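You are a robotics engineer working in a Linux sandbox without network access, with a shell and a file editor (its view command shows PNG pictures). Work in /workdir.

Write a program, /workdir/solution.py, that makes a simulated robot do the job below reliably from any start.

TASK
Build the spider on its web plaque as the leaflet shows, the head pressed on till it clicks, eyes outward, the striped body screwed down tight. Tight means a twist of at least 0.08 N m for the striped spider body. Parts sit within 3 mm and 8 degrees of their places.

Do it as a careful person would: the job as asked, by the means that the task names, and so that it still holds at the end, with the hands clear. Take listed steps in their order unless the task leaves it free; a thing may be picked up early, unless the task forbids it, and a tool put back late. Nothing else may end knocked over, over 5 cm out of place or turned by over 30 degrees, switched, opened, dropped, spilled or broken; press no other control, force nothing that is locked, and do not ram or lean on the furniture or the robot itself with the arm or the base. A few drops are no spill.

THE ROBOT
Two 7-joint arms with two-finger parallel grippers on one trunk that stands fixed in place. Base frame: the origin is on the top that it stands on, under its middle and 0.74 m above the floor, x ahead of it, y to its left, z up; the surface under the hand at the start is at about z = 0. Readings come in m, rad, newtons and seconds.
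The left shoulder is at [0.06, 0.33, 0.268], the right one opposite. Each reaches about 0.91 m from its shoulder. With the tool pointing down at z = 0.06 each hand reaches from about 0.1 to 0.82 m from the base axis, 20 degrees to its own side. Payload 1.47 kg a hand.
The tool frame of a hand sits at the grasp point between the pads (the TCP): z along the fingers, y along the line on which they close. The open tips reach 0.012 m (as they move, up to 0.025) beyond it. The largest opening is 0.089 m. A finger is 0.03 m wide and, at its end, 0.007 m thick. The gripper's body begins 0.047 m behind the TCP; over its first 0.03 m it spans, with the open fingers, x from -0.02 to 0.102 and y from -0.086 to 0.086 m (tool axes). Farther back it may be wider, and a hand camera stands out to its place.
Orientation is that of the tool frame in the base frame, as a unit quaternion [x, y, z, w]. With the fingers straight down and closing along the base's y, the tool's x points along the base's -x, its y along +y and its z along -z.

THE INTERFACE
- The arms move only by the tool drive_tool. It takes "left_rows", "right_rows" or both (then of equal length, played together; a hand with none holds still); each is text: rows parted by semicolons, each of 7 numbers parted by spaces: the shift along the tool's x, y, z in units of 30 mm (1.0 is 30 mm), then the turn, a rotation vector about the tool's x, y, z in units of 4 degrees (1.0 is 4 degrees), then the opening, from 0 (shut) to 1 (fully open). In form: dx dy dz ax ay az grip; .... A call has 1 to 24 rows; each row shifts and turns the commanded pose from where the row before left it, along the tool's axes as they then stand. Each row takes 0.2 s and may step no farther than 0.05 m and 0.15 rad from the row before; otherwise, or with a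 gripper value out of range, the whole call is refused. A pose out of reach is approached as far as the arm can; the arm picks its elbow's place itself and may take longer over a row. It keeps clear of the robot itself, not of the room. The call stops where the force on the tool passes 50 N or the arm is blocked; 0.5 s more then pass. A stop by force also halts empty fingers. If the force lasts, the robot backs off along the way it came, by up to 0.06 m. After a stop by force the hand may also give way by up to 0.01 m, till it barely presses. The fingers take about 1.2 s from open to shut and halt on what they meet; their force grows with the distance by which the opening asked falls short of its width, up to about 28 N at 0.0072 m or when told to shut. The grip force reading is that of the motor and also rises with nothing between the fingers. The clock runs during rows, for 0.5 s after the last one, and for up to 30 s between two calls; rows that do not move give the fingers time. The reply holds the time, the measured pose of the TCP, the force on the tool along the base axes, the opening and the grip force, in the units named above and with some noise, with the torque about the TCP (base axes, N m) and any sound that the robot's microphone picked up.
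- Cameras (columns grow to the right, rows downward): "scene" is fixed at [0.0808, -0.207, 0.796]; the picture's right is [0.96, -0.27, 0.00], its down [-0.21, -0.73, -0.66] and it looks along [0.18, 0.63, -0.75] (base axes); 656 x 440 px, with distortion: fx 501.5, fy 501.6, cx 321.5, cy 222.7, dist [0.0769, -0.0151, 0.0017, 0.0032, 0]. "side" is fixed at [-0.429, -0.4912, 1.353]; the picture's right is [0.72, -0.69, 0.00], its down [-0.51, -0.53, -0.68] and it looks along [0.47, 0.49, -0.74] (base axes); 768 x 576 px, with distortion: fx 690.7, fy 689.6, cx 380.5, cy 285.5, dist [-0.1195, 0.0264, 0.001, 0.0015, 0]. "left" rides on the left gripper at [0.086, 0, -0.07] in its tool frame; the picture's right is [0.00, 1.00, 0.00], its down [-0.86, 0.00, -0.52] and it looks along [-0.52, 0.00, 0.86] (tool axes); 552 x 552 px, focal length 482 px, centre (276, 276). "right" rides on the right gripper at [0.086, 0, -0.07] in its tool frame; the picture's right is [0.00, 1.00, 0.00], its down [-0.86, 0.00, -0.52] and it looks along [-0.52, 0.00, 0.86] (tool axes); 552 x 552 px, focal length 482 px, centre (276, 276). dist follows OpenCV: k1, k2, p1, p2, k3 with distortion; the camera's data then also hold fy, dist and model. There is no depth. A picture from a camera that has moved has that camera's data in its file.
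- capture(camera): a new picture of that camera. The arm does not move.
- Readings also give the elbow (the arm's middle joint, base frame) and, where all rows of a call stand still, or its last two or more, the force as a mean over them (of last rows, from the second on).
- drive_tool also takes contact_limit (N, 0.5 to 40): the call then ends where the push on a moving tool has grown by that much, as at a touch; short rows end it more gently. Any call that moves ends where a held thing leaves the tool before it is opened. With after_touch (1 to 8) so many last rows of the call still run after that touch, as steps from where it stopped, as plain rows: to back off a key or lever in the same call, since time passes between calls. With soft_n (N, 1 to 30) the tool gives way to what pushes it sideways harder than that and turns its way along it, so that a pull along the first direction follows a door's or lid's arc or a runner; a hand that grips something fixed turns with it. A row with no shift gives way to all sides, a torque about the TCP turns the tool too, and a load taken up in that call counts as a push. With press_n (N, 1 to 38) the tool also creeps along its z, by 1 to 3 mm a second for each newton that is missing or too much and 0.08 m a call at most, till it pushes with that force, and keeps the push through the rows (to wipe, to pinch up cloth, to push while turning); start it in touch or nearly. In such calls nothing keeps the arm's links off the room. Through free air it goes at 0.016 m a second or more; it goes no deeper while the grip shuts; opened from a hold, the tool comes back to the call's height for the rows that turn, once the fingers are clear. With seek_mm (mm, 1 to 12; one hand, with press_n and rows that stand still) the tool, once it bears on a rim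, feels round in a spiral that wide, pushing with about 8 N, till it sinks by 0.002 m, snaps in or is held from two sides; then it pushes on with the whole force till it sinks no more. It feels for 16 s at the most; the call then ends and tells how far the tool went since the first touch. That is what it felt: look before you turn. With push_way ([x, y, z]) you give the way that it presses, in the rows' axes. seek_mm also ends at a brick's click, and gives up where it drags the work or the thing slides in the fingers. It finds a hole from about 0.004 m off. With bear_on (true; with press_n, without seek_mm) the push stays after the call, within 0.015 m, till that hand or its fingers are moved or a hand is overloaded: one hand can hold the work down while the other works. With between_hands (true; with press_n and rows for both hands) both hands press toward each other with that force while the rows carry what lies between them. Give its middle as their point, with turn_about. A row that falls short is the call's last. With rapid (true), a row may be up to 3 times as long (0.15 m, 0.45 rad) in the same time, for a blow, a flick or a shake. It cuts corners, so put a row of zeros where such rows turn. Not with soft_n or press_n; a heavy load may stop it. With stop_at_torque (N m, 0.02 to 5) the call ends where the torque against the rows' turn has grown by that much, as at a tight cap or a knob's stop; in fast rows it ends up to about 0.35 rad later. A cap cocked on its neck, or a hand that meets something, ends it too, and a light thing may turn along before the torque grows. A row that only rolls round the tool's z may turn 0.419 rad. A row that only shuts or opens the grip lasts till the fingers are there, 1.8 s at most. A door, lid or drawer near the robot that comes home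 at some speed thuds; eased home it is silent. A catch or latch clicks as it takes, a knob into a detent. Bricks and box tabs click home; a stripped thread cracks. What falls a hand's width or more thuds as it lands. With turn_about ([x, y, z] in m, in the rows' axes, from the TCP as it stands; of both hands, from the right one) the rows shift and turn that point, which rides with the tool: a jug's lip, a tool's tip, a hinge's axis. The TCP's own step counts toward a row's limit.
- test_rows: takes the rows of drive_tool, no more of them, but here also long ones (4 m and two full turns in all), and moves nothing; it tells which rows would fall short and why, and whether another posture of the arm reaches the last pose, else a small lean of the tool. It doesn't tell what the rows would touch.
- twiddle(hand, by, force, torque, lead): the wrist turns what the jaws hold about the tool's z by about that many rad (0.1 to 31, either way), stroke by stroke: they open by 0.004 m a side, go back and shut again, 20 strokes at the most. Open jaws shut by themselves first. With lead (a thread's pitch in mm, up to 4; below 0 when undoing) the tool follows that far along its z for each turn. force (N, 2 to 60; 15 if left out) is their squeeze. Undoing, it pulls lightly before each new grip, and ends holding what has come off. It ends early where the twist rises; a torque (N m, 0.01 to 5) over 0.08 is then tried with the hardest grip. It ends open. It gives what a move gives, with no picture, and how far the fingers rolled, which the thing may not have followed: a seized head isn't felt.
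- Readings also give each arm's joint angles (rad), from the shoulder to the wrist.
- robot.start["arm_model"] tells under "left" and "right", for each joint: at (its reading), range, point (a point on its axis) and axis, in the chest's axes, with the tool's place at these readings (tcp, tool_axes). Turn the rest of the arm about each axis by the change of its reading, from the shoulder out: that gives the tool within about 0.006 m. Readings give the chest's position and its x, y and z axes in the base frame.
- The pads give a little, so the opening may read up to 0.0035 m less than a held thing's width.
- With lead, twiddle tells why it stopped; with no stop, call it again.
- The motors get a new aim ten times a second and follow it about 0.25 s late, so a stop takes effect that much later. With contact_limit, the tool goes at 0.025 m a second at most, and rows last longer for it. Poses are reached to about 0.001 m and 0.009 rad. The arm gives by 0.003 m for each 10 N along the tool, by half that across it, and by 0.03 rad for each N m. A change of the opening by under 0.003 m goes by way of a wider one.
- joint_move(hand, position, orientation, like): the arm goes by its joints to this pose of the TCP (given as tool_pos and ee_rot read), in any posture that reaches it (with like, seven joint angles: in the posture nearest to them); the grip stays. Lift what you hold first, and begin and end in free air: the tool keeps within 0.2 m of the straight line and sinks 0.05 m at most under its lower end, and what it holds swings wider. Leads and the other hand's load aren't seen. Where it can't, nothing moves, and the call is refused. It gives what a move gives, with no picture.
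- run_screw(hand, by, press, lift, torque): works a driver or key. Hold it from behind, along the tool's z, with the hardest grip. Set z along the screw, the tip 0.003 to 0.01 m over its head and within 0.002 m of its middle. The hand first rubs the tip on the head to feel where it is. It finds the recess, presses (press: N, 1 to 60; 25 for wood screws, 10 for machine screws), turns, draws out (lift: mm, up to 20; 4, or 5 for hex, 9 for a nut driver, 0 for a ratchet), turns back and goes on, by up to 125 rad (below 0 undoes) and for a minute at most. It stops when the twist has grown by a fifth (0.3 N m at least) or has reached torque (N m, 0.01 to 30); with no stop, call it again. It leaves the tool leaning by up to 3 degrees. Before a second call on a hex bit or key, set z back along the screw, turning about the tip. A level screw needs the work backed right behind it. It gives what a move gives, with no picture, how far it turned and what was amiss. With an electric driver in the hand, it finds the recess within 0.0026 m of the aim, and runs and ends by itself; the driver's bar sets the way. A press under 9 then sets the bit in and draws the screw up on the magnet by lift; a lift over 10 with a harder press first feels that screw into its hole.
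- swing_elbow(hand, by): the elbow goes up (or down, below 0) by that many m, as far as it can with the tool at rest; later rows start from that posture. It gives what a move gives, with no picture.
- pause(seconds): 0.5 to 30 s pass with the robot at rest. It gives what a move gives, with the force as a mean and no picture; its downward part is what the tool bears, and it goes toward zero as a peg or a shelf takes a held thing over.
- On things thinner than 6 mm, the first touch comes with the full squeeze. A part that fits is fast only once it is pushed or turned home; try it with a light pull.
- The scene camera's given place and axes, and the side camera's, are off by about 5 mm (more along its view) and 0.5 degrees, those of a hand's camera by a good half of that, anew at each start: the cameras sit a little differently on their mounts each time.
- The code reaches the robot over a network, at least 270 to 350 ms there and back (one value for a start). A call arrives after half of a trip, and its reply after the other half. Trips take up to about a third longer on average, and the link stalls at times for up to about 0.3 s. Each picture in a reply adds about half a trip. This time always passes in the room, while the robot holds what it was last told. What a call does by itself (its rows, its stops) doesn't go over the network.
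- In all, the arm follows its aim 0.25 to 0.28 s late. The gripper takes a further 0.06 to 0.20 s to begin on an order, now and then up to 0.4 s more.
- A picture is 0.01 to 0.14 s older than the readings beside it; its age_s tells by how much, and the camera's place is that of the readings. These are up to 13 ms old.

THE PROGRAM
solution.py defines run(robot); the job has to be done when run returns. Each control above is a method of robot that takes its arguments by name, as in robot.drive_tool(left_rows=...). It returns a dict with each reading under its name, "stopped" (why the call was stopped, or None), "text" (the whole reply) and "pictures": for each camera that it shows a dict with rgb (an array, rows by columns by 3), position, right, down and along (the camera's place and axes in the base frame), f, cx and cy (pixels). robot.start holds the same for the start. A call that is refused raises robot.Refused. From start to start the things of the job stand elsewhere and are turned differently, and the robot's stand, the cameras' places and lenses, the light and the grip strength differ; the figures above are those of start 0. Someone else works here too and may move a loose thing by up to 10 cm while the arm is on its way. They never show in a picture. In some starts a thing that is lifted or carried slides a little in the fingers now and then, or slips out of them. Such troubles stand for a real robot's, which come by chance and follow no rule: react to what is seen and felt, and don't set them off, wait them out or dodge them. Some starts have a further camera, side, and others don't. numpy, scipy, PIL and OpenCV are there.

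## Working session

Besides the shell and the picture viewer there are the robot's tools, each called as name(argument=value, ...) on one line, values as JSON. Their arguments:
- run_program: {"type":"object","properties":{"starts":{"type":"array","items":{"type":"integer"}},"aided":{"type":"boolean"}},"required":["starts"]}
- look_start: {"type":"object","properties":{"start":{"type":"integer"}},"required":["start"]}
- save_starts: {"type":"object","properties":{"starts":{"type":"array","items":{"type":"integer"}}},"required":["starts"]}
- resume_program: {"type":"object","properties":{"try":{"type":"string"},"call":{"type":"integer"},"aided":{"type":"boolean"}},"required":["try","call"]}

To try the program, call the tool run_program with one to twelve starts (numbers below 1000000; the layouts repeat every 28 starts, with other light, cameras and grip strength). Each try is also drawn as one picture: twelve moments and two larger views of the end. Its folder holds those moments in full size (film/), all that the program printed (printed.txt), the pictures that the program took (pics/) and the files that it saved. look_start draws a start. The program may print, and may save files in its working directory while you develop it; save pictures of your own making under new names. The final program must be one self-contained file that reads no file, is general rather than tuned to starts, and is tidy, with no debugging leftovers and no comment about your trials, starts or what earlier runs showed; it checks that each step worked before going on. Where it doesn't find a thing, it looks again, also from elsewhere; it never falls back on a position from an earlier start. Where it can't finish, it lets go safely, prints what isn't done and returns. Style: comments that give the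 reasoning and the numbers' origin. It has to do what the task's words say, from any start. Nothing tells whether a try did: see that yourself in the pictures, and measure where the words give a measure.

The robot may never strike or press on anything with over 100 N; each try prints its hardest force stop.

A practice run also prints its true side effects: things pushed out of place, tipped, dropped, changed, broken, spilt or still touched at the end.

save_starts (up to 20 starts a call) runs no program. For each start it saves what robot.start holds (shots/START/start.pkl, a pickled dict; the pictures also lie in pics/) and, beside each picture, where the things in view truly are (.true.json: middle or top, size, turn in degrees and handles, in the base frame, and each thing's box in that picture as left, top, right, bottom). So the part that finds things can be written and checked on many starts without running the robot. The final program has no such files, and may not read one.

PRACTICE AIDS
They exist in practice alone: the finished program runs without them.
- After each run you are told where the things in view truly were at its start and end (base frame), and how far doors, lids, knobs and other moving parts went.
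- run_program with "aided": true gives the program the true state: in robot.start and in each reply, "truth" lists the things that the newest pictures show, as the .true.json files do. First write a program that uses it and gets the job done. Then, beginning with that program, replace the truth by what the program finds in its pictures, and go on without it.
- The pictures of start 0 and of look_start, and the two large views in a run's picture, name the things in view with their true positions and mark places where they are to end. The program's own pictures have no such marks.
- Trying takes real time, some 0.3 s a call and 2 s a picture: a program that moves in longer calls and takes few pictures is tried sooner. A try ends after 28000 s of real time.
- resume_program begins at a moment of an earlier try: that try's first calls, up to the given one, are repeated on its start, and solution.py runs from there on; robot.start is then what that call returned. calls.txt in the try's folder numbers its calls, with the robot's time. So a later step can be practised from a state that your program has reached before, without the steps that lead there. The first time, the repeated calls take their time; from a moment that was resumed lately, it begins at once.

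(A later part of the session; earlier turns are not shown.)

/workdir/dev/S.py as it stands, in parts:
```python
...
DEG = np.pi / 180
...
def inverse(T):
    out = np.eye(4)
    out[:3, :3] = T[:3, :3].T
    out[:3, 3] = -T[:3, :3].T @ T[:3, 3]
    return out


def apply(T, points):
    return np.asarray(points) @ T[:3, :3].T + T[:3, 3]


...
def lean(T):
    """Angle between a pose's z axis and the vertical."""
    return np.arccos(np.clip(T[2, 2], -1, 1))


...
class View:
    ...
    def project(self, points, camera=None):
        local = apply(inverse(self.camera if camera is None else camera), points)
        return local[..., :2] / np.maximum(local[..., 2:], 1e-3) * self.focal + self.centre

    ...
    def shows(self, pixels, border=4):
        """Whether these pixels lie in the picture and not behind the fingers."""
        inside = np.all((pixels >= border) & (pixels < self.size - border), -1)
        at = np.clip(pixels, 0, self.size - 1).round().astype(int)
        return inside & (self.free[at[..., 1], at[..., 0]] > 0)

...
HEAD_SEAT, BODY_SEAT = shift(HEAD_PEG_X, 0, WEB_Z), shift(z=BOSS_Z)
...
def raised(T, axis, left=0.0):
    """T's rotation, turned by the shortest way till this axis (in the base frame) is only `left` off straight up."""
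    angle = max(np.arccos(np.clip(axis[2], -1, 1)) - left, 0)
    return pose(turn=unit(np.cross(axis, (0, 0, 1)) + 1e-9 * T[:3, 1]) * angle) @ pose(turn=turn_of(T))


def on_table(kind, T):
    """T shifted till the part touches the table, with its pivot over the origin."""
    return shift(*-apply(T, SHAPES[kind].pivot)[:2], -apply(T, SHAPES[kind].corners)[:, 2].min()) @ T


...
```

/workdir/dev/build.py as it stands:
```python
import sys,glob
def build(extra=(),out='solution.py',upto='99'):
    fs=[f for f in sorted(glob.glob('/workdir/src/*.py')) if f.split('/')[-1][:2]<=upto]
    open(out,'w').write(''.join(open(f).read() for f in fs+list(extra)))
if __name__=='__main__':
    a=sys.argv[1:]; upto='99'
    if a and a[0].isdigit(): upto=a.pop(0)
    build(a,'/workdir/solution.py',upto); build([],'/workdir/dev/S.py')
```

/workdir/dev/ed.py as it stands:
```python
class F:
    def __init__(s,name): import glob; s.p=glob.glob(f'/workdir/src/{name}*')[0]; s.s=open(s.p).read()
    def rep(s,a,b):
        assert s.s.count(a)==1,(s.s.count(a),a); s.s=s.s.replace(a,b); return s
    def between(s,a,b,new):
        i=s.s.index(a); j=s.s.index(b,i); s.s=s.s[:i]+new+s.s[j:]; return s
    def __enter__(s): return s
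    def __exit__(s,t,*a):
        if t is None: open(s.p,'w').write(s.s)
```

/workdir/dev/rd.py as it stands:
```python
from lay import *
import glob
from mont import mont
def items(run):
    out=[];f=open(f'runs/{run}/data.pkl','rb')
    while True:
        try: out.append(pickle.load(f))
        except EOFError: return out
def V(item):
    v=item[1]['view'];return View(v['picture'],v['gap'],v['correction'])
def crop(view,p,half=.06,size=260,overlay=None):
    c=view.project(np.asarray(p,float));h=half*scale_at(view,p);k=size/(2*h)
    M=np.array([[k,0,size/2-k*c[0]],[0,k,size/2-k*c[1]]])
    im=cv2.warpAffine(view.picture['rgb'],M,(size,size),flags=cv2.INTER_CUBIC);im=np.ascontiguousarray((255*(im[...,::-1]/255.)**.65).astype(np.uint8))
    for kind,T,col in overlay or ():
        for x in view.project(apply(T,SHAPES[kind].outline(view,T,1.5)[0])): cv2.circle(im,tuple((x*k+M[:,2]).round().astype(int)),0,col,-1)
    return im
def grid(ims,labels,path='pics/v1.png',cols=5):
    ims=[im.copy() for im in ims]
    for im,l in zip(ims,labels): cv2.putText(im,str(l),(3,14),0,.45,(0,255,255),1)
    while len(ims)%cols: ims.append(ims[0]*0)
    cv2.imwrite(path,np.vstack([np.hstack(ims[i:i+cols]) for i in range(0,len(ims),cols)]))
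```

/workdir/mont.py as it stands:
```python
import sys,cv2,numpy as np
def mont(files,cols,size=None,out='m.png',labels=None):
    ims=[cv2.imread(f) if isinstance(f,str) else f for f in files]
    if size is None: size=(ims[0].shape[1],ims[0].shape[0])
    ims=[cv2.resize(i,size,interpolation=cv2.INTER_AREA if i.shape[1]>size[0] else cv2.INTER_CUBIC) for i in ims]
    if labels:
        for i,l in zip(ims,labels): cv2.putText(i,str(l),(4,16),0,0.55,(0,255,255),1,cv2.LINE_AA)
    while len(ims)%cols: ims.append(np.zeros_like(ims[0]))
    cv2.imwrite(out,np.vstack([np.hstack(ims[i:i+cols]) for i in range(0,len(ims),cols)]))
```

```bash
cd /workdir; cat > dev/e2.py <<'E'
from ed import F
with F('70') as f:
    f.rep('''            rests += [(15, on_table(kind, raised(now, now[:3, 1] * np.sign(now[2, 1]))))] * (lean(now) > 0.15)
''','''            if lean(now) > 0.15:
                rests.append((15, on_table(kind, raised(now, now[:3, 1] * np.sign(now[2, 1])))))
''')
E
cd dev; python3 e2.py; cd ..; python3 dev/build.py; grep -n "\] \* (" src/*.py; sed 's/  */ /g' runs/026_start30/log.txt | cut -c1-260 | sed -n 1,60p
```

```text
src/40_find.py:283:    guesses = likely_poses(kind, views, centres, ANY_TURN[kind], 5) + [upside_down(kind, centre)] * (kind == "body")
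src/50_sight.py:190:                same += [again] * (share > LIKELY[old.kind])
src/50_sight.py:295:        guesses = [part.T] + [turned_round(kind, part.T)] * (kind in SOCKETS)
src/70_build.py:433:                ways += [(min(room, 3) - 2 * abs(pitch) - 0.2 * strain(q)[0], q, pitch)] * (room > 0.8)
 3 room 0.644 [array([512., 388., 0., 0., 0., -4.]), array([ 516., -308., 0., 0., 0., 0.])]
 36 [0] calibrated [-2.4 0.4 -0.2 0.1 -0.1 -0.2] [323.5 294.6 0. 0. 0. 2.5] 0.184
 47 [1] notice [('short', 0.79, 458, 388, 30), ('long', 0.69, 324, 506, 37), ('long', 0.97, 435, 542, 35)]
 54 [2] notice [('long', 0.93, 325, 506, 37), ('long', 0.87, 436, 543, 35), ('body', 0.82, 444, 30, 20), ('short', 0.94, 176, 262, 30), ('long', 0.97, 285, 590, 35), ('head', 0.57, 157, 421, 13)]
 80 [3] notice [('short', 0.54, 458, 389, 30), ('long', 0.93, 325, 506, 37), ('short', 0.94, 176, 262, 30), ('short', 0.73, 432, 139, 31), ('long', 0.99, 123, 511, 35), ('head', 0.34, 121, 531, 13)]
 97 [4] notice [('short', 0.78, 176, 263, 30), ('short', 0.73, 256, 6, 30), ('head', 0.36, 69, 11, 13)]
 101 room 0.644 [array([512., 384., 0., 0., 0., -4.]), array([ 516., -308., 0., 0., 0., 0.])]
 130 [5] notice [('head', 0.83, 158, 421, 13), ('head', 0.34, 121, 531, 13)]
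 153 [6] fetch head [ 157.7 421.5 0. -0.1 0. -140.2] cost [3.842 6.878] slant 0.089 grasp [ -5. 0. 30. 0. 180. 0.] q [ 0.464 -0.648 -0.838 2.937 2.468 -0.796 -2.204] change [ 0.5 0.5 0. -0. -0.1 -1.2] 0.84
 157 shut 0.028 [-0.1 0.6 -0.3 -0. 0.1 -0.1] [-0.7 -0.3 0.1]
 171 [7] hold head [-0.56 0.029 0.592 -0.711 7.288 1.308] 0.776 0.028
 171 [8] track [-0.1 -0.1 0.3 -0. 0. -0. ] 0.983
 177 [9] track [ 0.1 0.1 -0.1 0. -0. -0. ] 0.952
 178 lined up head [ -1.4 -0.1 -14.7 -0.2 0. -0.3]
 182 lowered 7.614 [-0.4 0.5 3. ]
 184 pushed 3.314 [-2.6 0.7 17.5] False
 187 reply 88.8 None heard: snap [0.282 0.293 0.035] [-4.4 0. 28.5] 0.028 [ 2.13 -0.63 -1.74 2.58 2.29 -0.79 -2. ]
 187 pushed -2.386 [-4.4 0. 28.5] True
 193 [10] track [-0.7 -0.2 0.3 -0. 0. 0. ] 0.974
 193 check 0 [ 0.814 -0.01 -0.452 -2.391 -1.354 9.069] 0.705
 204 [11] track [ 0. 0. -0.3 0. 0. 0. ] 1.0
 204 check 0 [ 0.066 0.395 -0.796 -1.795 0.43 9.634] 0.781
 214 [12] track [-0.2 -0. -0.4 -0. -0. -0. ] 0.997
 214 check 0 [ 0.187 0.568 -0.59 1.096 -1.239 8.348] 0.631
 215 [13] track [-0. -0. -0. -0. 0. -0.] 0.997
 226 [14] notice [('short', 0.68, 176, 264, 30), ('head', 0.87, 277, 295, 13), ('head', 0.3, 343, 319, 13)]
 233 [15] track [0.1 0.1 0.4 0. 0. 0. ] 0.947
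 236 [16] notice [('head', 0.86, 277, 293, 18), ('head', 0.3, 343, 319, 13), ('head', 0.31, 269, 321, 13)]
 244 [17] track [ 0.2 -0.1 -0.4 -0. -0. 0. ] 0.909
 257 [18] notice [('short', 0.68, 176, 264, 30), ('head', 0.77, 273, 294, 15)]
 271 anyhow [ 275.6 292.2 7.8 -2.6 -2.2 -164.9] 2.359 0.771
 292 [19] fetch head [ 275.6 292.2 7.8 -2.6 -2.2 -164.9] cost [4.037 7.818] slant 17.023 grasp [ 4.2 -0. 31.2 178.5 -0. 23.5] q [ 0.506 -0.414 -0.485 2.822 -0.089 0.963 -2.74 ] change [-0.1 -0.2 -0.1 -0.1 0.1 0.4] 0.813
 296 shut 0.028 [-0.1 -0.2 -0. -0.1 -0. -0.1] [-0.2 0.1 0.8]
 307 [20] hold head [ 0.324 -0.002 1.221 -1.116 -18.22 -1.33 ] 0.775 0.028
 308 [21] track [ 3.2 -0.5 0.8 0. 0. -0.8] 0.024
 317 [22] locate False
 326 [23] locate False
 334 [24] locate False
 343 [25] locate False
 358 [26] locate False
 370 [27] locate False
 382 [28] locate False
 399 [29] locate False
 408 [30] hold head [-1.512 -0.165 -0.402 -0.174 0.18 0.039] 0.748 0.028
 411 reply 210.4 stopped in row 3 (left hand): the force on the tool changed by as much as was asked; the commanded pose now lies on the row's line, as far along as the tool got stopped in row 3 (left hand): the force on the tool changed by as much as was aske
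 412 reply 211.7 stopped in row 2 (left hand): the force on the tool changed by as much as was asked; the commanded pose now lies on the row's line, as far along as the tool got stopped in row 2 (left hand): the force on the tool changed by as much as was aske
 412 set down head [410. 455. 0. -0. 0. 21.] [ -1.8 -1.4 -29.7 -0.1 -0.2 0. ] [-1. 0.3 0.7]
```

View /workdir/runs/026_start30/film.png

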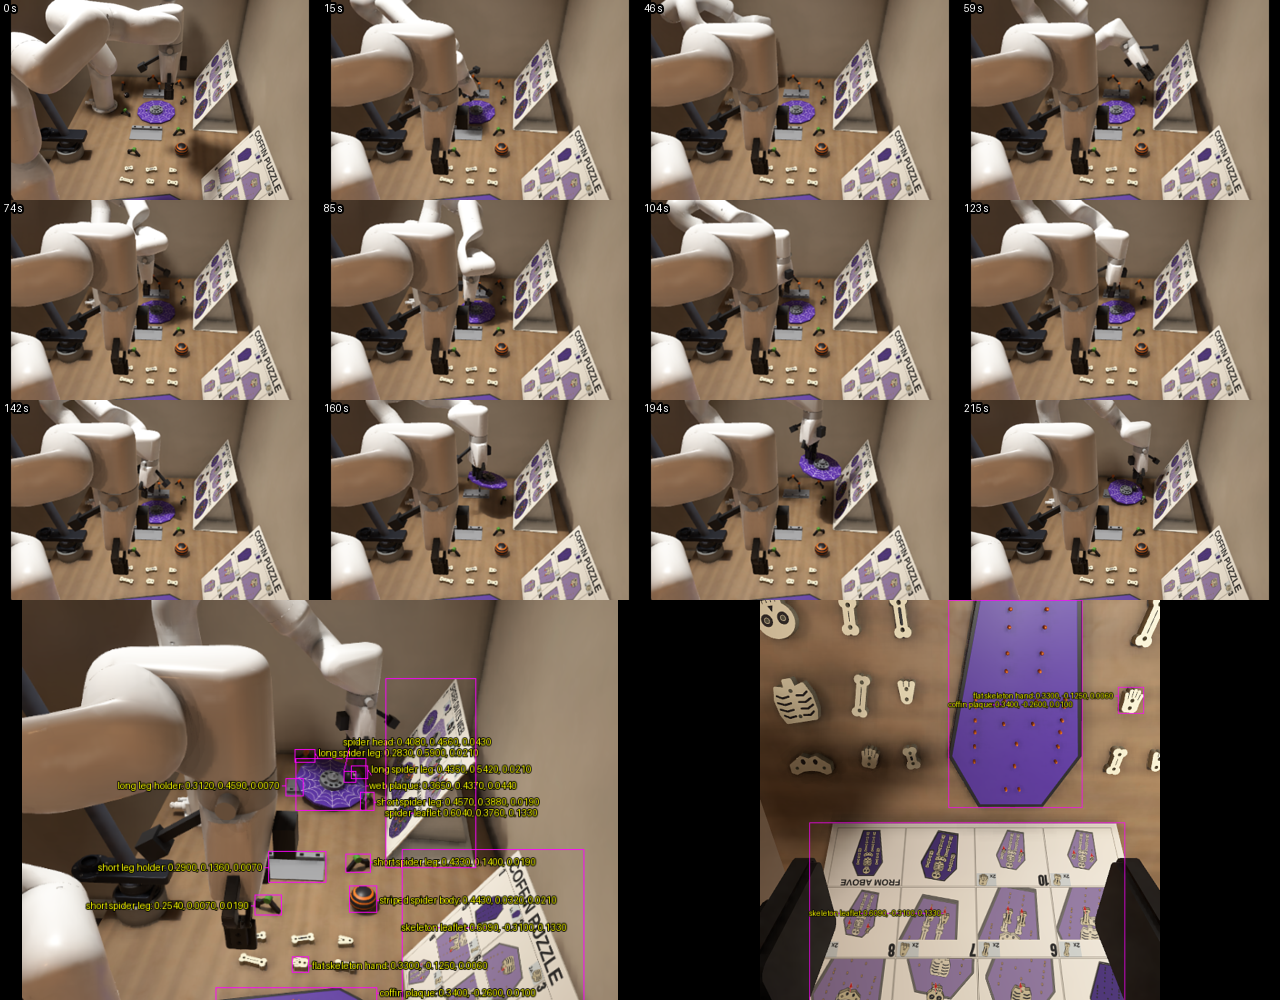

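```bash
cd /workdir/dev; cat > t9.py <<'E'
from rd import *
import os
os.chdir('/workdir')
it=items('026_start30')
ims=[];lab=[]
for n in (6,7):
    v=V(it[n]);T=it[n][1]['T']
    ims.append(crop(v,apply(T,[0,0,.013]),.025,320,[('head',T,(0,255,0))]));lab.append(n)
for n in (9,10,11,12,15,17,21):
    v=V(it[n]);P=it[n][1]['plaque'] if n!=21 else None
    if n==21: P=it[20][1]['T']@inverse(HEAD_SEAT)
    T=P@HEAD_SEAT
    ims.append(crop(v,apply(T,[0,0,.013]),.025 if n!=21 else .06,320,[('head',T,(0,255,0))]));lab.append(n)
grid(ims,lab,cols=4)
E
python3 t9.py; cd ..; grep -h "check 0" runs/02[3-6]*/log.txt | sed 's/  */ /g' | cut -c1-90
```

```text
 86 check 0 [-0.412 0.285 -1.833 0.825 -0.352 -0.787] 0.794
 548 check 0 [ 0.25 -0.168 -0.333 -0.312 -0.897 0.042] 1.0
 110 check 0 [-0.05 -0.351 -1.307 -1.269 -1.625 1.055] 0.766
 154 check 0 [-0.512 -0.142 -1.842 -0.639 -0.067 0.621] 0.788
 521 check 0 [ 0.235 -0.582 -0.613 -2.148 -0.331 -0.184] 0.895
 92 check 0 [-0.53 -0.008 -1.955 0.023 -0.316 1.01 ] 0.81
 538 check 0 [ 0.137 -0.178 0.09 -0.87 -0.246 -0.009] 0.794
 153 check 0 [ 0.006 -0.066 -1.568 -0.615 -2.516 0.22 ] 0.697
 543 check 0 [ 0.193 -0.112 -0.103 -0.089 -0.2 0.03 ] 0.853
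 737 check 0 [ 0.279 0.085 -0.206 0.39 -1.024 0.226] 0.84
 108 check 0 [-0.584 0.143 -1.992 0.17 -0.113 -0.437] 0.876
 109 check 0 [-0.178 -0.198 -1.726 -0.597 -0.863 0.849] 0.757
 499 check 0 [ 0.198 -0.069 -0.516 -0.04 -0.941 0.462] 0.831
 664 check 0 [ 0.193 0.063 -0.232 -0.041 -0.196 0.049] 0.859
 107 check 0 [-0.242 -0.025 -1.584 -0.091 -0.653 0.951] 0.762
 518 check 0 [ 0.28 -0.126 -0.36 -0.945 -0.403 0.388] 0.826
 725 check 0 [ 0.252 -0.025 -0.33 -0.34 -0.988 0.587] 0.833
 112 check 0 [-0.406 0.028 -1.864 -0.182 -0.974 -0.181] 0.893
 491 check 0 [ 0.114 0.053 -0.36 0.025 -0.396 0.142] 0.857
 656 check 0 [ 0.143 0.033 -0.087 -0.137 -0.589 0.104] 0.945
 296 check 0 [-0.688 0.049 -1.914 0.22 -1.301 -0.491] 0.806
 617 check 0 [ 0.169 0.01 0.017 0.254 -0.36 -0.617] 0.803
 634 check 0 [-0.321 -0.258 -1.844 -0.477 -1.636 -0.432] 0.691
 1181 check 0 [ 1.243 -0.445 -0.513 -1.661 -4.994 0.848] 0.631
 616 check 0 [ 1.365 -0.262 -0.168 -1.022 -4.768 0.859] 0.656
 193 check 0 [ 0.814 -0.01 -0.452 -2.391 -1.354 9.069] 0.705
 204 check 0 [ 0.066 0.395 -0.796 -1.795 0.43 9.634] 0.781
 214 check 0 [ 0.187 0.568 -0.59 1.096 -1.239 8.348] 0.631
 183 check 0 [-0.638 0.006 -2.015 -0.128 -0.41 1.586] 0.75
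 693 check 0 [ 0.253 -0.577 -0.848 -3.025 -0.996 0.466] 0.91
 877 check 0 [ 0.27 -0.563 -0.843 -3.152 -1.177 0.444] 0.91
 574 check 0 [ 0.612 -0.221 -1.109 -0.817 -4.31 0.12 ] 0.645
 977 check 0 [ 0.176 -0.031 -0.233 0.044 -1.032 -1.012] 0.788
 1152 check 0 [ 0.176 -0.035 -0.446 -0.094 -1.016 -0.723] 0.797
 195 check 0 [ 0.814 -0.09 -0.593 -0.708 0.075 0.17 ] 0.762
 716 check 0 [ 0.087 -0.016 0.086 0.214 0.134 0.035] 0.905
 929 check 0 [ 0.173 -0.086 -0.149 -0.592 -0.674 0.032] 0.849
 502 check 0 [ 1.41 -0.359 -0.169 -2.166 -5.61 5.295] 0.686
 513 check 0 [ 0.44 -0.502 0.276 -3.201 -2.446 3.885] 0.607
 349 check 0 [ 1.173 -0.699 -0.503 -2.542 -5.154 1.481] 0.632
 218 check 0 [ 0.831 -0.374 -0.759 -1.425 -4.022 0.47 ] 0.635
 736 check 0 [ 0.227 -0.132 -0.14 -0.31 -0.433 -0.292] 0.882
 916 check 0 [ 0.226 0.001 -0.115 0.379 -0.557 -0.609] 0.866
 836 check 0 [ 1.171 -0.474 -0.284 -1.942 -4.309 0.879] 0.673
 189 check 0 [-0.507 0.047 -1.859 -0.021 -0.049 1.128] 0.839
 180 check 0 [ 0.802 -0.039 -0.459 0.261 -3.893 -0.539] 0.56
 200 check 0 [ 0.24 -0.291 -0.871 -0.37 -1.475 0.675] 0.869
 215 check 0 [ 0.206 -0.348 -0.946 -0.639 -1.29 0.976] 0.823
 763 check 0 [ 0.136 -0.054 -0.018 0.112 0.259 0.029] 0.853
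 942 check 0 [ 0.155 -0.003 -0.001 0.636 -0.646 -0.054] 0.902
```

View /workdir/pics/v1.png

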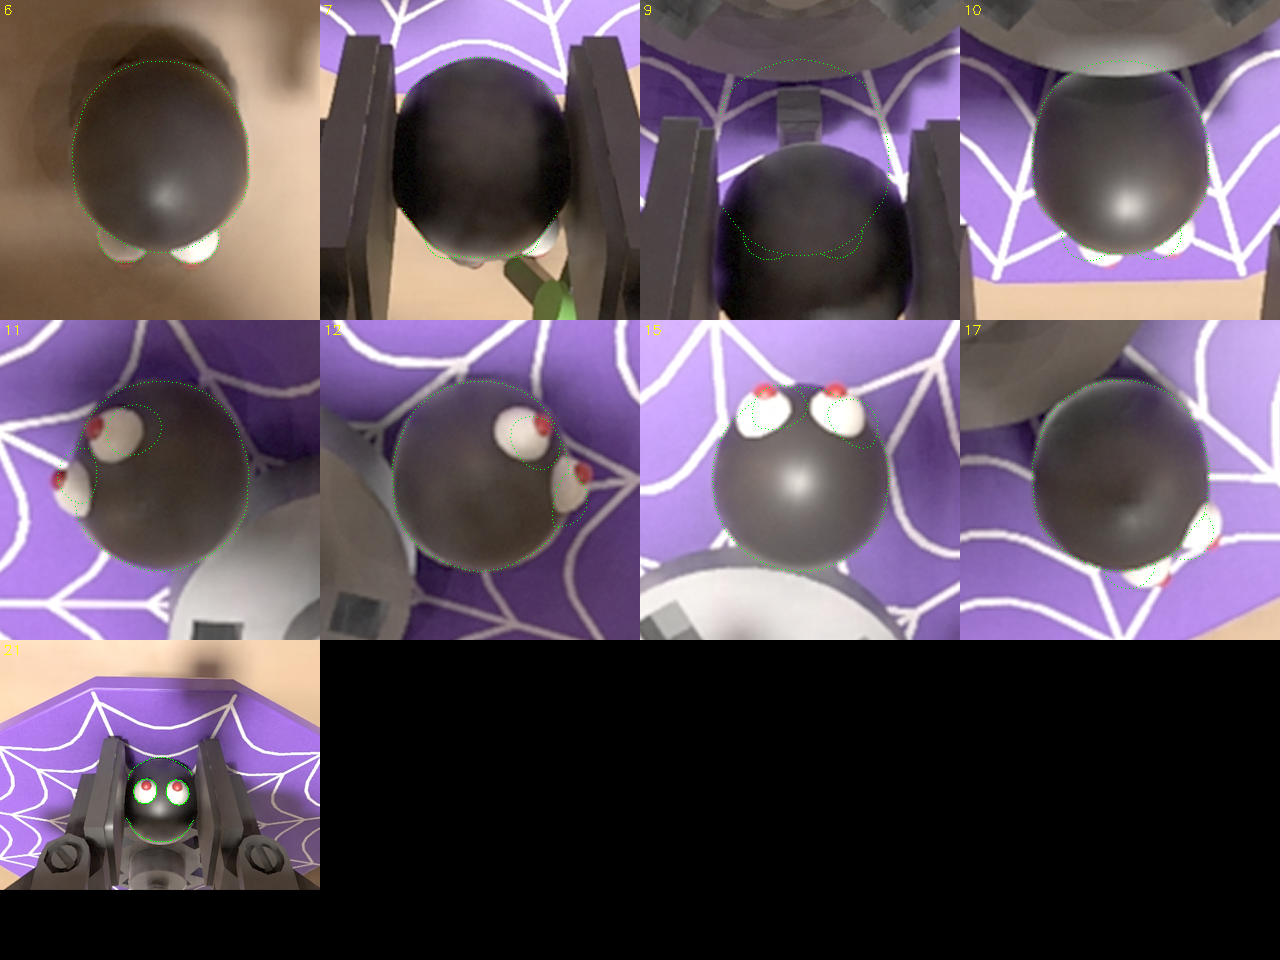

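```bash
cd /workdir; for s in 37 39 43 35 41; do echo == $s; grep -vE "notice|track" runs/026_start$s/log.txt | sed 's/  */ /g; s/ stopped in row[^[]*/ STOP /' | cut -c1-230 | tail -$([ $s = 39 ] && echo 36 || echo 11); done
```

```text
== 37
 743 sought 8.011 [-0.3 -0.4 0. ]
 745 pushed 7.511 [-2.6 0.1 6.9] False
 745 SETBACK it does not go home
 750 [55] hold long [-0.228 -0.054 -2.564 -0.134 10.429 0.221] 0.952 0.013
 756 lined up long [ -8.1 0.1 -12.9 0.2 0.2 0.1]
 759 lowered 10.603 [1.3 0.2 2.4]
 781 reply 522.7 None the left tool went since the first touch: [-0.0036, 0.0002, -0.0051] [0.362 0.27 0.071] [ 1.5 0.4 -0.9] 0.013 [ 2.59 0.58 -2.13 3.01 1.92 0.47 1.37]
 781 sought 5.403 [ 1.5 0.4 -0.9]
 783 pushed 5.103 [-1.8 1.2 6.6] False
 783 SETBACK it does not go home
 785 reply 526.6 None left hand out of reach, approached as far as the arm can: row 2 (row 2: the arm would meet the robot's body; short by 0.014 m and 0.0 rad) [0.355 0.274 0.08 ] [ 0.2 -0.4 1. ] 0.013 [ 2.97 0.48 -2.54 3.03 1.85
== 39
 822 [45] hold head [-1.241 -0.492 0.859 0.07 0.873 1.195] 0.826 0.028
 827 lined up head [ -0.1 1. -15.3 0.3 -0.4 0.1]
 830 lowered 5.988 [-1.5 0.1 3.7]
 832 reply 508.8 None heard: snap [0.343 0.314 0.037] [-9.7 0.3 20.8] 0.028 [ 0.56 -0.2 -0.57 2.9 -0.25 0.44 -2.84]
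 832 pushed -0.912 [-9.7 0.3 20.8] True
 832 pushed -0.912 [-9.7 0.3 20.8] True
 836 check 0 [ 1.171 -0.474 -0.284 -1.942 -4.309 0.879] 0.673
 852 [50] fetch short [242.2 340.6 0.8 -1.2 0.5 152.3] cost [3.504 6.745] slant 14.076 grasp [ 12.6 0. 46. 0. 165. 0. ] q [ 0.045 -0.67 0.01 2.997 -0.112 1.044 -0.37 ] change [ 1.2 0.2 -0.7 -0. -1.7 -0. ] 0.827
 855 shut 0.013 [-0.8 0.7 -0.2 0.1 0.2 0.2] [ 0.8 -0.6 -0.3]
 861 [51] hold short [ 0.705 0.296 -0.996 -0.929 1.957 -0.294] 0.925 0.013
 866 lined up short [ -4.6 0.5 -14.3 -0.2 0. 0.4]
 869 lowered 1.575 [-1. -0.8 -0.1]
 871 pushed -0.025 [-2.1 -1.8 5.6] False
 875 check 1 [ 0.354 0.645 -0.455 1.653 -0.073 1.648] 0.778
 886 [56] fetch short [507.4 134.2 0.4 -0.7 0.4 170.7] cost [0.827 3.838] slant 0.509 grasp [ 31.1 0. 48.4 0. 180. 0. ] q [ 0.232 0.15 0.199 2.269 -0.051 0.717 0.304] change [ 0.4 0.3 -0.4 -0. -0.8 -0. ] 0.885
 888 shut 0.013 [ 0.4 0. 0.9 -0.1 0.2 -0.2] [ 0. -0.2 0.9]
 893 reply 581.3 stopped (left hand): the held thing left the tool; the commanded pose is now the measured one stopped (left hand): the held thing left the tool; the commanded pose is now the measured one [0.426 0.272 0.111] [-0.3
 893 SLIPPED short [0.426 0.272 0.111]
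 913 [59] fetch short [203.4 290.7 0.7 0.3 0.8 -64.4] cost [2.614 6.004] slant 15.816 grasp [ 35.6 0. 46. -0. -165. -0. ] q [ 0.761 -0.634 -0.169 2.972 -0.26 1.058 2.813] change [ 0.1 -0.5 -0.1 -0. -0.1 0.5] 0.702
 915 shut 0.013 [-0.4 0.3 0.1 -0. 0.1 -0.1] [-1. -0.6 0.2]
 920 [60] hold short [ 0.368 0.402 -0.88 -0.176 2.619 0.485] 0.887 0.013
 925 lined up short [ 2.8 -0.6 -15.1 -0.3 0.2 -0. ]
 928 lowered 0.154 [-0.3 0.3 4.2]
 929 pushed -0.046 [0. 0.9 6.4] False
 933 check 2 [ 0.374 -0.36 0.045 -0.148 -2.862 -0.034] 0.605
 961 [68] fetch short [ 199.1 340.2 0.4 0.7 -0.4 -179.8] cost [5.088 8.021] slant 29.56 grasp [ 20.9 0. 49.4 0. 150. 0. ] q [-0.063 -0.459 0.017 2.89 -0.014 1.227 -0.035] change [-0.7 0.1 1.1 -0.6 1.2 -0.4] 0.739
 964 shut 0.013 [-0. 0.4 -0.3 0.2 0.1 -0.2] [ 0.6 0.5 -0.1]
 970 [69] hold short [ 2.173 0.094 -0.951 0.032 2.302 -0.508] 0.882 0.013
 975 lined up short [ -7.6 -0.9 -13.4 -0.4 0.1 -0.1]
 978 lowered 1.5 [-2.9 -0.9 7. ]
 980 pushed 1.5 [-2.6 0.9 7. ] False
 984 check 3 [ 1.307 0.477 -0.279 -0.453 -4.86 0.856] 0.839
 996 anyhow [ 439.6 63. 13.5 -109. -101.7 -38.6] 141.206 0.401
 1003 anyhow [ 438.2 62.8 17.2 -112.3 -101.7 -36.8] 143.761 0.792
 1008 [76] fetch short [ 438.2 62.8 17.2 -112.3 -101.7 -36.8] cost [18.942 18.942] slant 38.761 grasp [ 42.5 0. 13.6 0. -75. 0. ] q [0.017 0.182 0.202 2.417 1.031 0.759 0.838] change [ 2. -0.8 2.1 -0.4 3.9 0.7] 0.914
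 1011 shut 0.013 [-0.3 -0.4 0.6 -0.1 -0.1 0. ] [ 0. -0.2 -1.1]
== 43
 525 lined up short [ 6.1 0.5 -14.2 -0. 0.3 0.1]
 529 lowered 13.341 [-0.2 0.3 3.5]
 537 reply 328.2 STOP [-0.0002, 0.0015, 0.0]|stopped in row 3 (left hand): it sank and bears again, or is held from two sides; the commanded pose is now the measured one [0.307 0.327 0.059] [-0.1 -1.5 1.9] 0.013 [ 0.2 -0.2 -0.42 2
 537 sought 13.241 [-0.1 -1.5 1.9]
 537 SETBACK it does not go home
 546 [38] hold short [ 6.915 -0.657 0.079 0.483 12.014 -0.707] 0.657 0.013
 553 lined up short [ 2.7 0.7 -15.1 0. -0.1 -0.2]
 557 lowered 10.567 [0.9 0.3 2.5]
 565 reply 348.9 STOP [0.0011, 0.0002, -0.0011]|stopped in row 3 (left hand): it sank and bears again, or is held from two sides; the commanded pose is now the measured one [0.304 0.318 0.058] [-0.5 -0.1 0.2] 0.013 [ 0.1 -0.35 -0.
 565 sought 9.267 [-0.5 -0.1 0.2]
 565 SETBACK it does not go home
== 35
 595 [52] hold short [-0.188 -0.123 0.09 0.181 -1.044 -0.155] 0.902 0.013
 600 lined up short [ -3.9 -0.7 -14. 0. -0.3 0.1]
 604 lowered 11.751 [ 0.6 -1.3 2.6]
 610 reply 376.8 STOP [-0.0021, -0.0015, -0.0119]|stopped in row 3 (left hand): it sank and bears again, or is held from two sides; the commanded pose is now the measured one [0.321 0.253 0.06 ] [0.2 0.8 1. ] 0.013 [ 0.25 -0.3 -0.
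 610 sought 0.151 [0.2 0.8 1. ]
 612 pushed 0.051 [-2.2 0.1 3.5] False
 617 check 1 [ 1.461 -1.985 -0.695 1.821 -0.743 0.175] 0.924
 681 [65] fetch short [380.7 -2.2 2. -1.7 1.9 76.6] cost [0.194 4.774] slant 2.379 grasp [ 31.1 0. 48.4 0. 180. 0. ] q [ 0.456 0.098 0.267 2.342 0.023 0.682 -1.101] change [ 2.5 0.6 -1. -0. -1.3 -5.3] 0.334
 681 SETBACK it is not where it was
 711 [67] fetch short [132.4 26.4 1.5 -1.6 1.5 119.5] cost [11.916 11.916] slant 27.444 grasp [ 31.1 0. 48.4 0. 180. 0. ] q [ 0.908 -0.41 0.054 2.909 0.73 0.808 -0.663] change [2.5 0.6 1.4 0.4 1.5 0.6] 0.702
 714 shut 0.013 [-0.3 -0.1 0. -0.1 -0.1 -0. ] [-0.6 -0.2 -0.5]
== 41
 620 [48] fetch long [110.1 545.3 0.6 0.2 0.5 -42.4] cost [2.799 6.634] slant 13.976 grasp [ 37.1 0. 53.3 0. 180. 0. ] q [-1.119 -0.489 0.028 2.861 -0.072 1.004 1.354] change [ 0.4 -0.3 -0.6 -0. -0.9 0.4] 0.733
 623 shut 0.013 [-0. -0.9 -0.3 -0.1 -0. -0.1] [0. 0.6 0.6]
 637 [49] hold long [ 0.195 0.12 -1.117 -0.696 6.767 0.651] 0.555 0.013
 643 lined up long [ -1.6 0.5 -15.3 -0.2 -0. -0.3]
 648 lowered 14.274 [-0.5 0.1 2.5]
 652 reply 417.3 STOP [-0.0004, -0.0016, -0.0115]|stopped in row 3 (left hand): it sank and bears again, or is held from two sides; the commanded pose is now the measured one [0.285 0.435 0.066] [0.1 0.8 0.5] 0.013 [-0.46 -0.43 0.
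 652 sought 2.874 [0.1 0.8 0.5]
 655 pushed 2.474 [-3.1 1.4 5.7] False
 660 check 7 [ 0.354 -0.034 0.554 0.639 -0.619 0.835] 0.739
 673 [54] fetch long [264.1 691.4 0. 0.2 -0.1 11. ] cost [12.144 12.144] slant 30.71 grasp [ 41.6 0. 50.9 -0. -165. -0. ] q [-1.548 0.211 0.864 2.335 -0.922 0.934 -2.909] change [ 0.3 0.1 0. 0.1 -0.3 -0. ] 0.8
 676 shut 0.013 [-0.7 -0.7 0.2 -0.3 0.1 0. ] [ 0.4 -0.8 0. ]
```

```bash
cd /workdir; for s in 39; do echo == $s; grep -vE "notice" runs/026_start$s/log.txt | sed 's/  */ /g; s/ stopped in row[^[]*/ STOP /' | cut -c1-250 | head -75; done
```

```text
== 39
 9 room 0.644 [array([516., 416., 0., 0., 0., 2.])]
 48 [0] calibrated [-1.5 -0.3 -2.2 -0.6 -0.4 -0.2] [393.2 319.3 0. 0. 0. 6.1] 0.247
 158 room 0.64 [array([520., 416., 0., 0., 0., 1.]), array([ 500., -312., 0., 0., 0., -4.])]
 191 [8] fetch head [443. 182.5 0.2 -0.1 1.4 -0.2] cost [0.63 4.606] slant 1.422 grasp [ 2. 0. 30. -180. 0. 0.] q [ 0.785 0.094 -0.424 2.412 0.077 0.672 0.3 ] change [ 0.2 -0.3 0. -0.1 0.1 0.1] 0.816
 194 shut 0.028 [ 0.6 0.9 -0.3 0.3 0.1 0.2] [ 0. 0.3 -0.3]
 203 reply 83.3 stopped (left hand): the held thing left the tool; the commanded pose is now the measured one heard: thud|stopped (left hand): the held thing left the tool; the commanded pose is now the measured one [0.351 0.308 0.138] [ 0.3 -0.6 -0.
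 203 SLIPPED head [0.351 0.308 0.138]
 318 anyhow [189.4 408.8 0.4 -0.9 1.6 177.5] 1.221 0.467
 368 anyhow [189.6 408.6 0.5 -2.4 3.7 178.6] 2.847 0.469
 384 [15] fetch head [189.6 408.6 0.5 -2.4 3.7 178.6] cost [1.676 5.559] slant 2.847 grasp [ -5. 0. 30. -180. 0. 0.] q [-1.461 -0.363 0.613 2.836 -2.719 -0.665 -1.246] change [ 0.2 -0.3 0. -0.1 0.1 1.7] 0.482
 387 shut 0.028 [-0.3 0.6 -0.6 0.2 0. -0.1] [-0.2 -0.7 0. ]
 405 [16] hold head [ 0.286 0.299 0.095 0.096 -3.497 -3.905] 0.308 0.028
 405 SETBACK it does not sit in the fingers as it should
 416 [17] hold head [-0.147 0.103 -0.133 0.048 -2.439 -2.796] 0.316 0.028
 416 SETBACK it does not sit in the fingers as it should
 430 [18] hold head [ -0.518 -0.697 -0.568 -15.129 41.095 -2.216] 0.44 0.027
 436 reply 189.4 STOP [0.404 0.098 0.03 ] [0.5 0.6 0.3] 0.027 [ 0.82 0.78 -0.54 1.72 -2.48 -1.02 0.05]
 436 set down head [ 400.7 97.7 4.8 41.9 18.1 -170.4] [-0.8 1.4 1.6 0.3 0.1 0.1] [0.5 0.6 0.3]
 479 anyhow [ 397.7 93.1 2.4 -1.9 -2.8 -163.5] 2.334 0.304
 510 anyhow [407. 88.4 5.8 22.2 -59.4 -99.2] 54.867 0.471
 519 [22] fetch head [407. 88.4 5.8 22.2 -59.4 -99.2] cost [20.006 20.006] slant 9.633 grasp [ 8. 10.7 26.8 104.1 84.9 -71.2] q [ 0.698 0.145 -0.017 2.307 -0.143 0.826 0.318] change [ 0.5 2.5 0.3 -0.7 -1.3 -3.6] 0.362
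 522 shut 0.03 [ 0.2 0.6 -0. 0.3 0.1 0.3] [0.7 0.5 0.2]
 535 [23] hold head [ 1.43 -0.084 -0.374 8.393 -0.246 -3.007] 0.55 0.03
 540 reply 256.9 STOP [0.465 0.058 0.032] [0.9 0. 1.2] 0.03 [ 0.92 0.69 -0.05 1.76 -0.67 1.27 -0.35]
 540 set down head [ 469.8 60. 3.8 -2.5 -35.6 -172.7] [-0.4 -0.2 0.7 -0.1 0.1 -0.1] [0.9 0. 1.2]
 599 anyhow [ 474.7 38.3 22.1 60.9 -126.2 -66.4] 123.832 0.74
 611 [29] fetch head [ 474.7 38.3 22.1 60.9 -126.2 -66.4] cost [30.554 30.554] slant 18.884 grasp [ 2. 16.9 8. 58.1 -58.1 75.7] q [-0.756 0.553 1.278 2.409 -1.143 0.463 -2.388] change [ 0.2 -0.7 0.3 0.1 0.3 -0.2] 0.878
 614 shut 0.028 [ 0.4 0.2 -0.4 -0. -0. 0. ] [-0.6 0.5 -0.3]
 630 [30] hold head [ 1.668 -0.923 -0.772 -0.368 -0.433 0.559] 0.792 0.028
 634 reply 334.8 STOP [0.401 0.087 0.028] [-0.1 0. 0.2] 0.028 [-0.89 0.72 1.25 2.67 -2.68 0.62 2.02]
 634 set down head [401.4 86.5 9. 55.8 26.5 50.3] [-0.2 -0.6 0.4 -0.1 0. 0.1] [-0.1 0. 0.2]
 711 anyhow [ 419.9 50.9 25.5 -165.9 -27.6 -37.9] 153.515 0.839
 721 [36] fetch head [ 419.9 50.9 25.5 -165.9 -27.6 -37.9] cost [42.344 42.344] slant 18.975 grasp [ 14.4 0. 0.1 0. -45. 0. ] q [0.517 0.4 0.003 1.944 0.241 1.07 0.731] change [ 0.2 0.6 -0.2 0.8 -0.4 0.3] 0.903
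 724 shut 0.028 [ 0.4 -0.2 -0.1 -0.1 0.1 0.1] [ 0.3 0.4 -0.2]
 732 [37] hold head [-0.052 0.222 -1.331 -0.378 -1.347 -0.047] 0.918 0.028
 736 reply 408.0 STOP [0.479 0.063 0.032] [-0.3 0.5 0.9] 0.028 [ 0.46 0.35 0.17 2.3 -1.43 0.44 1.8 ]
 736 set down head [ 472.9 65.5 17.5 -139.1 13.9 -107.1] [ 2. 0.1 -0.3 -0.1 -0.2 0.1] [-0.3 0.5 0.9]
 758 anyhow [471.1 75.3 14.4 112. 28.9 101.9] 94.039 0.789
 766 [40] fetch head [471.1 75.3 14.4 112. 28.9 101.9] cost [37.352 37.352] slant 19.372 grasp [ 16.6 8.5 17. 27.4 -102.3 21. ] q [ 0.45 0.541 -0.012 1.717 0.192 1.185 0.251] change [-0.2 0.6 -0. 0.1 0.4 -0.4] 0.827
 768 shut 0.027 [ 0.9 0.1 -0.6 0. -0.3 -0. ] [-0.7 0.6 -0.7]
 782 [41] hold head [ 0.363 -0.618 -1.417 -0.31 1.272 -2.405] 0.852 0.027
 787 reply 458.3 STOP [0.414 0.068 0.029] [0.1 0. 0. ] 0.027 [ 1.18 0.83 -0.48 1.6 -0. 1.48 2.68]
 787 set down head [412.8 74.6 4.6 -7.2 -32.1 -98.1] [-0.4 -0.2 1.3 -0.1 -0.1 0.1] [0.1 0. 0. ]
 805 anyhow [ 413.2 68.4 -0.3 -0.9 0.9 -100.6] 1.146 0.723
 814 [44] fetch head [ 413.2 68.4 -0.3 -0.9 0.9 -100.6] cost [0.603 4.604] slant 1.146 grasp [ 2. 0. 30. -180. 0. 0.] q [ 0.721 0.161 -0.086 2.314 0.037 0.689 -1.147] change [ 0.4 0. 0.5 0.3 0.1 -1.3] 0.765
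 817 shut 0.028 [ 0.6 0. 0.7 0. -0.1 0.1] [0. 0.2 1. ]
 822 [45] hold head [-1.241 -0.492 0.859 0.07 0.873 1.195] 0.826 0.028
 822 [46] track [-0.2 -0.1 0.2 -0. 0. -0. ] 0.986
 825 [47] track [ 0.1 -0.2 0.2 0. 0. 0. ] 0.976
 827 lined up head [ -0.1 1. -15.3 0.3 -0.4 0.1]
 830 lowered 5.988 [-1.5 0.1 3.7]
 832 reply 508.8 None heard: snap [0.343 0.314 0.037] [-9.7 0.3 20.8] 0.028 [ 0.56 -0.2 -0.57 2.9 -0.25 0.44 -2.84]
 832 pushed -0.912 [-9.7 0.3 20.8] True
 832 pushed -0.912 [-9.7 0.3 20.8] True
 836 [48] track [-0.4 -0. -0.2 -0. -0. 0. ] 0.989
 836 check 0 [ 1.171 -0.474 -0.284 -1.942 -4.309 0.879] 0.673
 852 [50] fetch short [242.2 340.6 0.8 -1.2 0.5 152.3] cost [3.504 6.745] slant 14.076 grasp [ 12.6 0. 46. 0. 165. 0. ] q [ 0.045 -0.67 0.01 2.997 -0.112 1.044 -0.37 ] change [ 1.2 0.2 -0.7 -0. -1.7 -0. ] 0.827
 855 shut 0.013 [-0.8 0.7 -0.2 0.1 0.2 0.2] [ 0.8 -0.6 -0.3]
 861 [51] hold short [ 0.705 0.296 -0.996 -0.929 1.957 -0.294] 0.925 0.013
 861 [52] track [-0. -0.1 -0.2 0. -0. 0. ] 0.989
 864 [53] track [ 0.1 -0.1 0. -0. -0. -0. ] 0.98
 866 lined up short [ -4.6 0.5 -14.3 -0.2 0. 0.4]
 869 lowered 1.575 [-1. -0.8 -0.1]
 871 pushed -0.025 [-2.1 -1.8 5.6] False
 874 [54] track [-0. -0.1 -0.2 0. 0. 0. ] 1.0
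 875 check 1 [ 0.354 0.645 -0.455 1.653 -0.073 1.648] 0.778
 886 [56] fetch short [507.4 134.2 0.4 -0.7 0.4 170.7] cost [0.827 3.838] slant 0.509 grasp [ 31.1 0. 48.4 0. 180. 0. ] q [ 0.232 0.15 0.199 2.269 -0.051 0.717 0.304] change [ 0.4 0.3 -0.4 -0. -0.8 -0. ] 0.885
 888 shut 0.013 [ 0.4 0. 0.9 -0.1 0.2 -0.2] [ 0. -0.2 0.9]
 893 reply 581.3 stopped (left hand): the held thing left the tool; the commanded pose is now the measured one stopped (left hand): the held thing left the tool; the commanded pose is now the measured one [0.426 0.272 0.111] [-0.3 -0.1 -1. ] 0.0 [ 1.
 893 SLIPPED short [0.426 0.272 0.111]
 913 [59] fetch short [203.4 290.7 0.7 0.3 0.8 -64.4] cost [2.614 6.004] slant 15.816 grasp [ 35.6 0. 46. -0. -165. -0. ] q [ 0.761 -0.634 -0.169 2.972 -0.26 1.058 2.813] change [ 0.1 -0.5 -0.1 -0. -0.1 0.5] 0.702
 915 shut 0.013 [-0.4 0.3 0.1 -0. 0.1 -0.1] [-1. -0.6 0.2]
 920 [60] hold short [ 0.368 0.402 -0.88 -0.176 2.619 0.485] 0.887 0.013
 920 [61] track [-0.2 -0.1 0.2 0. 0. 0. ] 0.992
 923 [62] track [ 0.2 -0. 0.2 0. 0. -0. ] 0.974
```

```bash
cd /workdir/dev; cat > t9.py <<'E'
from rd import *
import os
os.chdir('/workdir')
it=items('026_start39')
ims=[];lab=[]
for n in range(9,29):
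    if 'view' not in it[n][1]: continue
    v=V(it[n]);d=it[n][1]
    if 'T' in d: T=d['T']
    elif 'loose' in d:
        L=[(s,T) for k,T,s in d['loose'] if k=='head' and v.shows(v.project(T[:3,3]))]
        if not L: continue
        T=max(L,key=lambda x:x[0])[1]
    else: continue
    ims.append(crop(v,apply(T,[0,0,.013]),.028,220,[('head',T,(0,255,0))]));lab.append(f'{n} {it[n][0]} {lean(T)/DEG:.0f}')
grid(ims,lab,cols=6)
E
python3 t9.py
```

```text
(no output)
```

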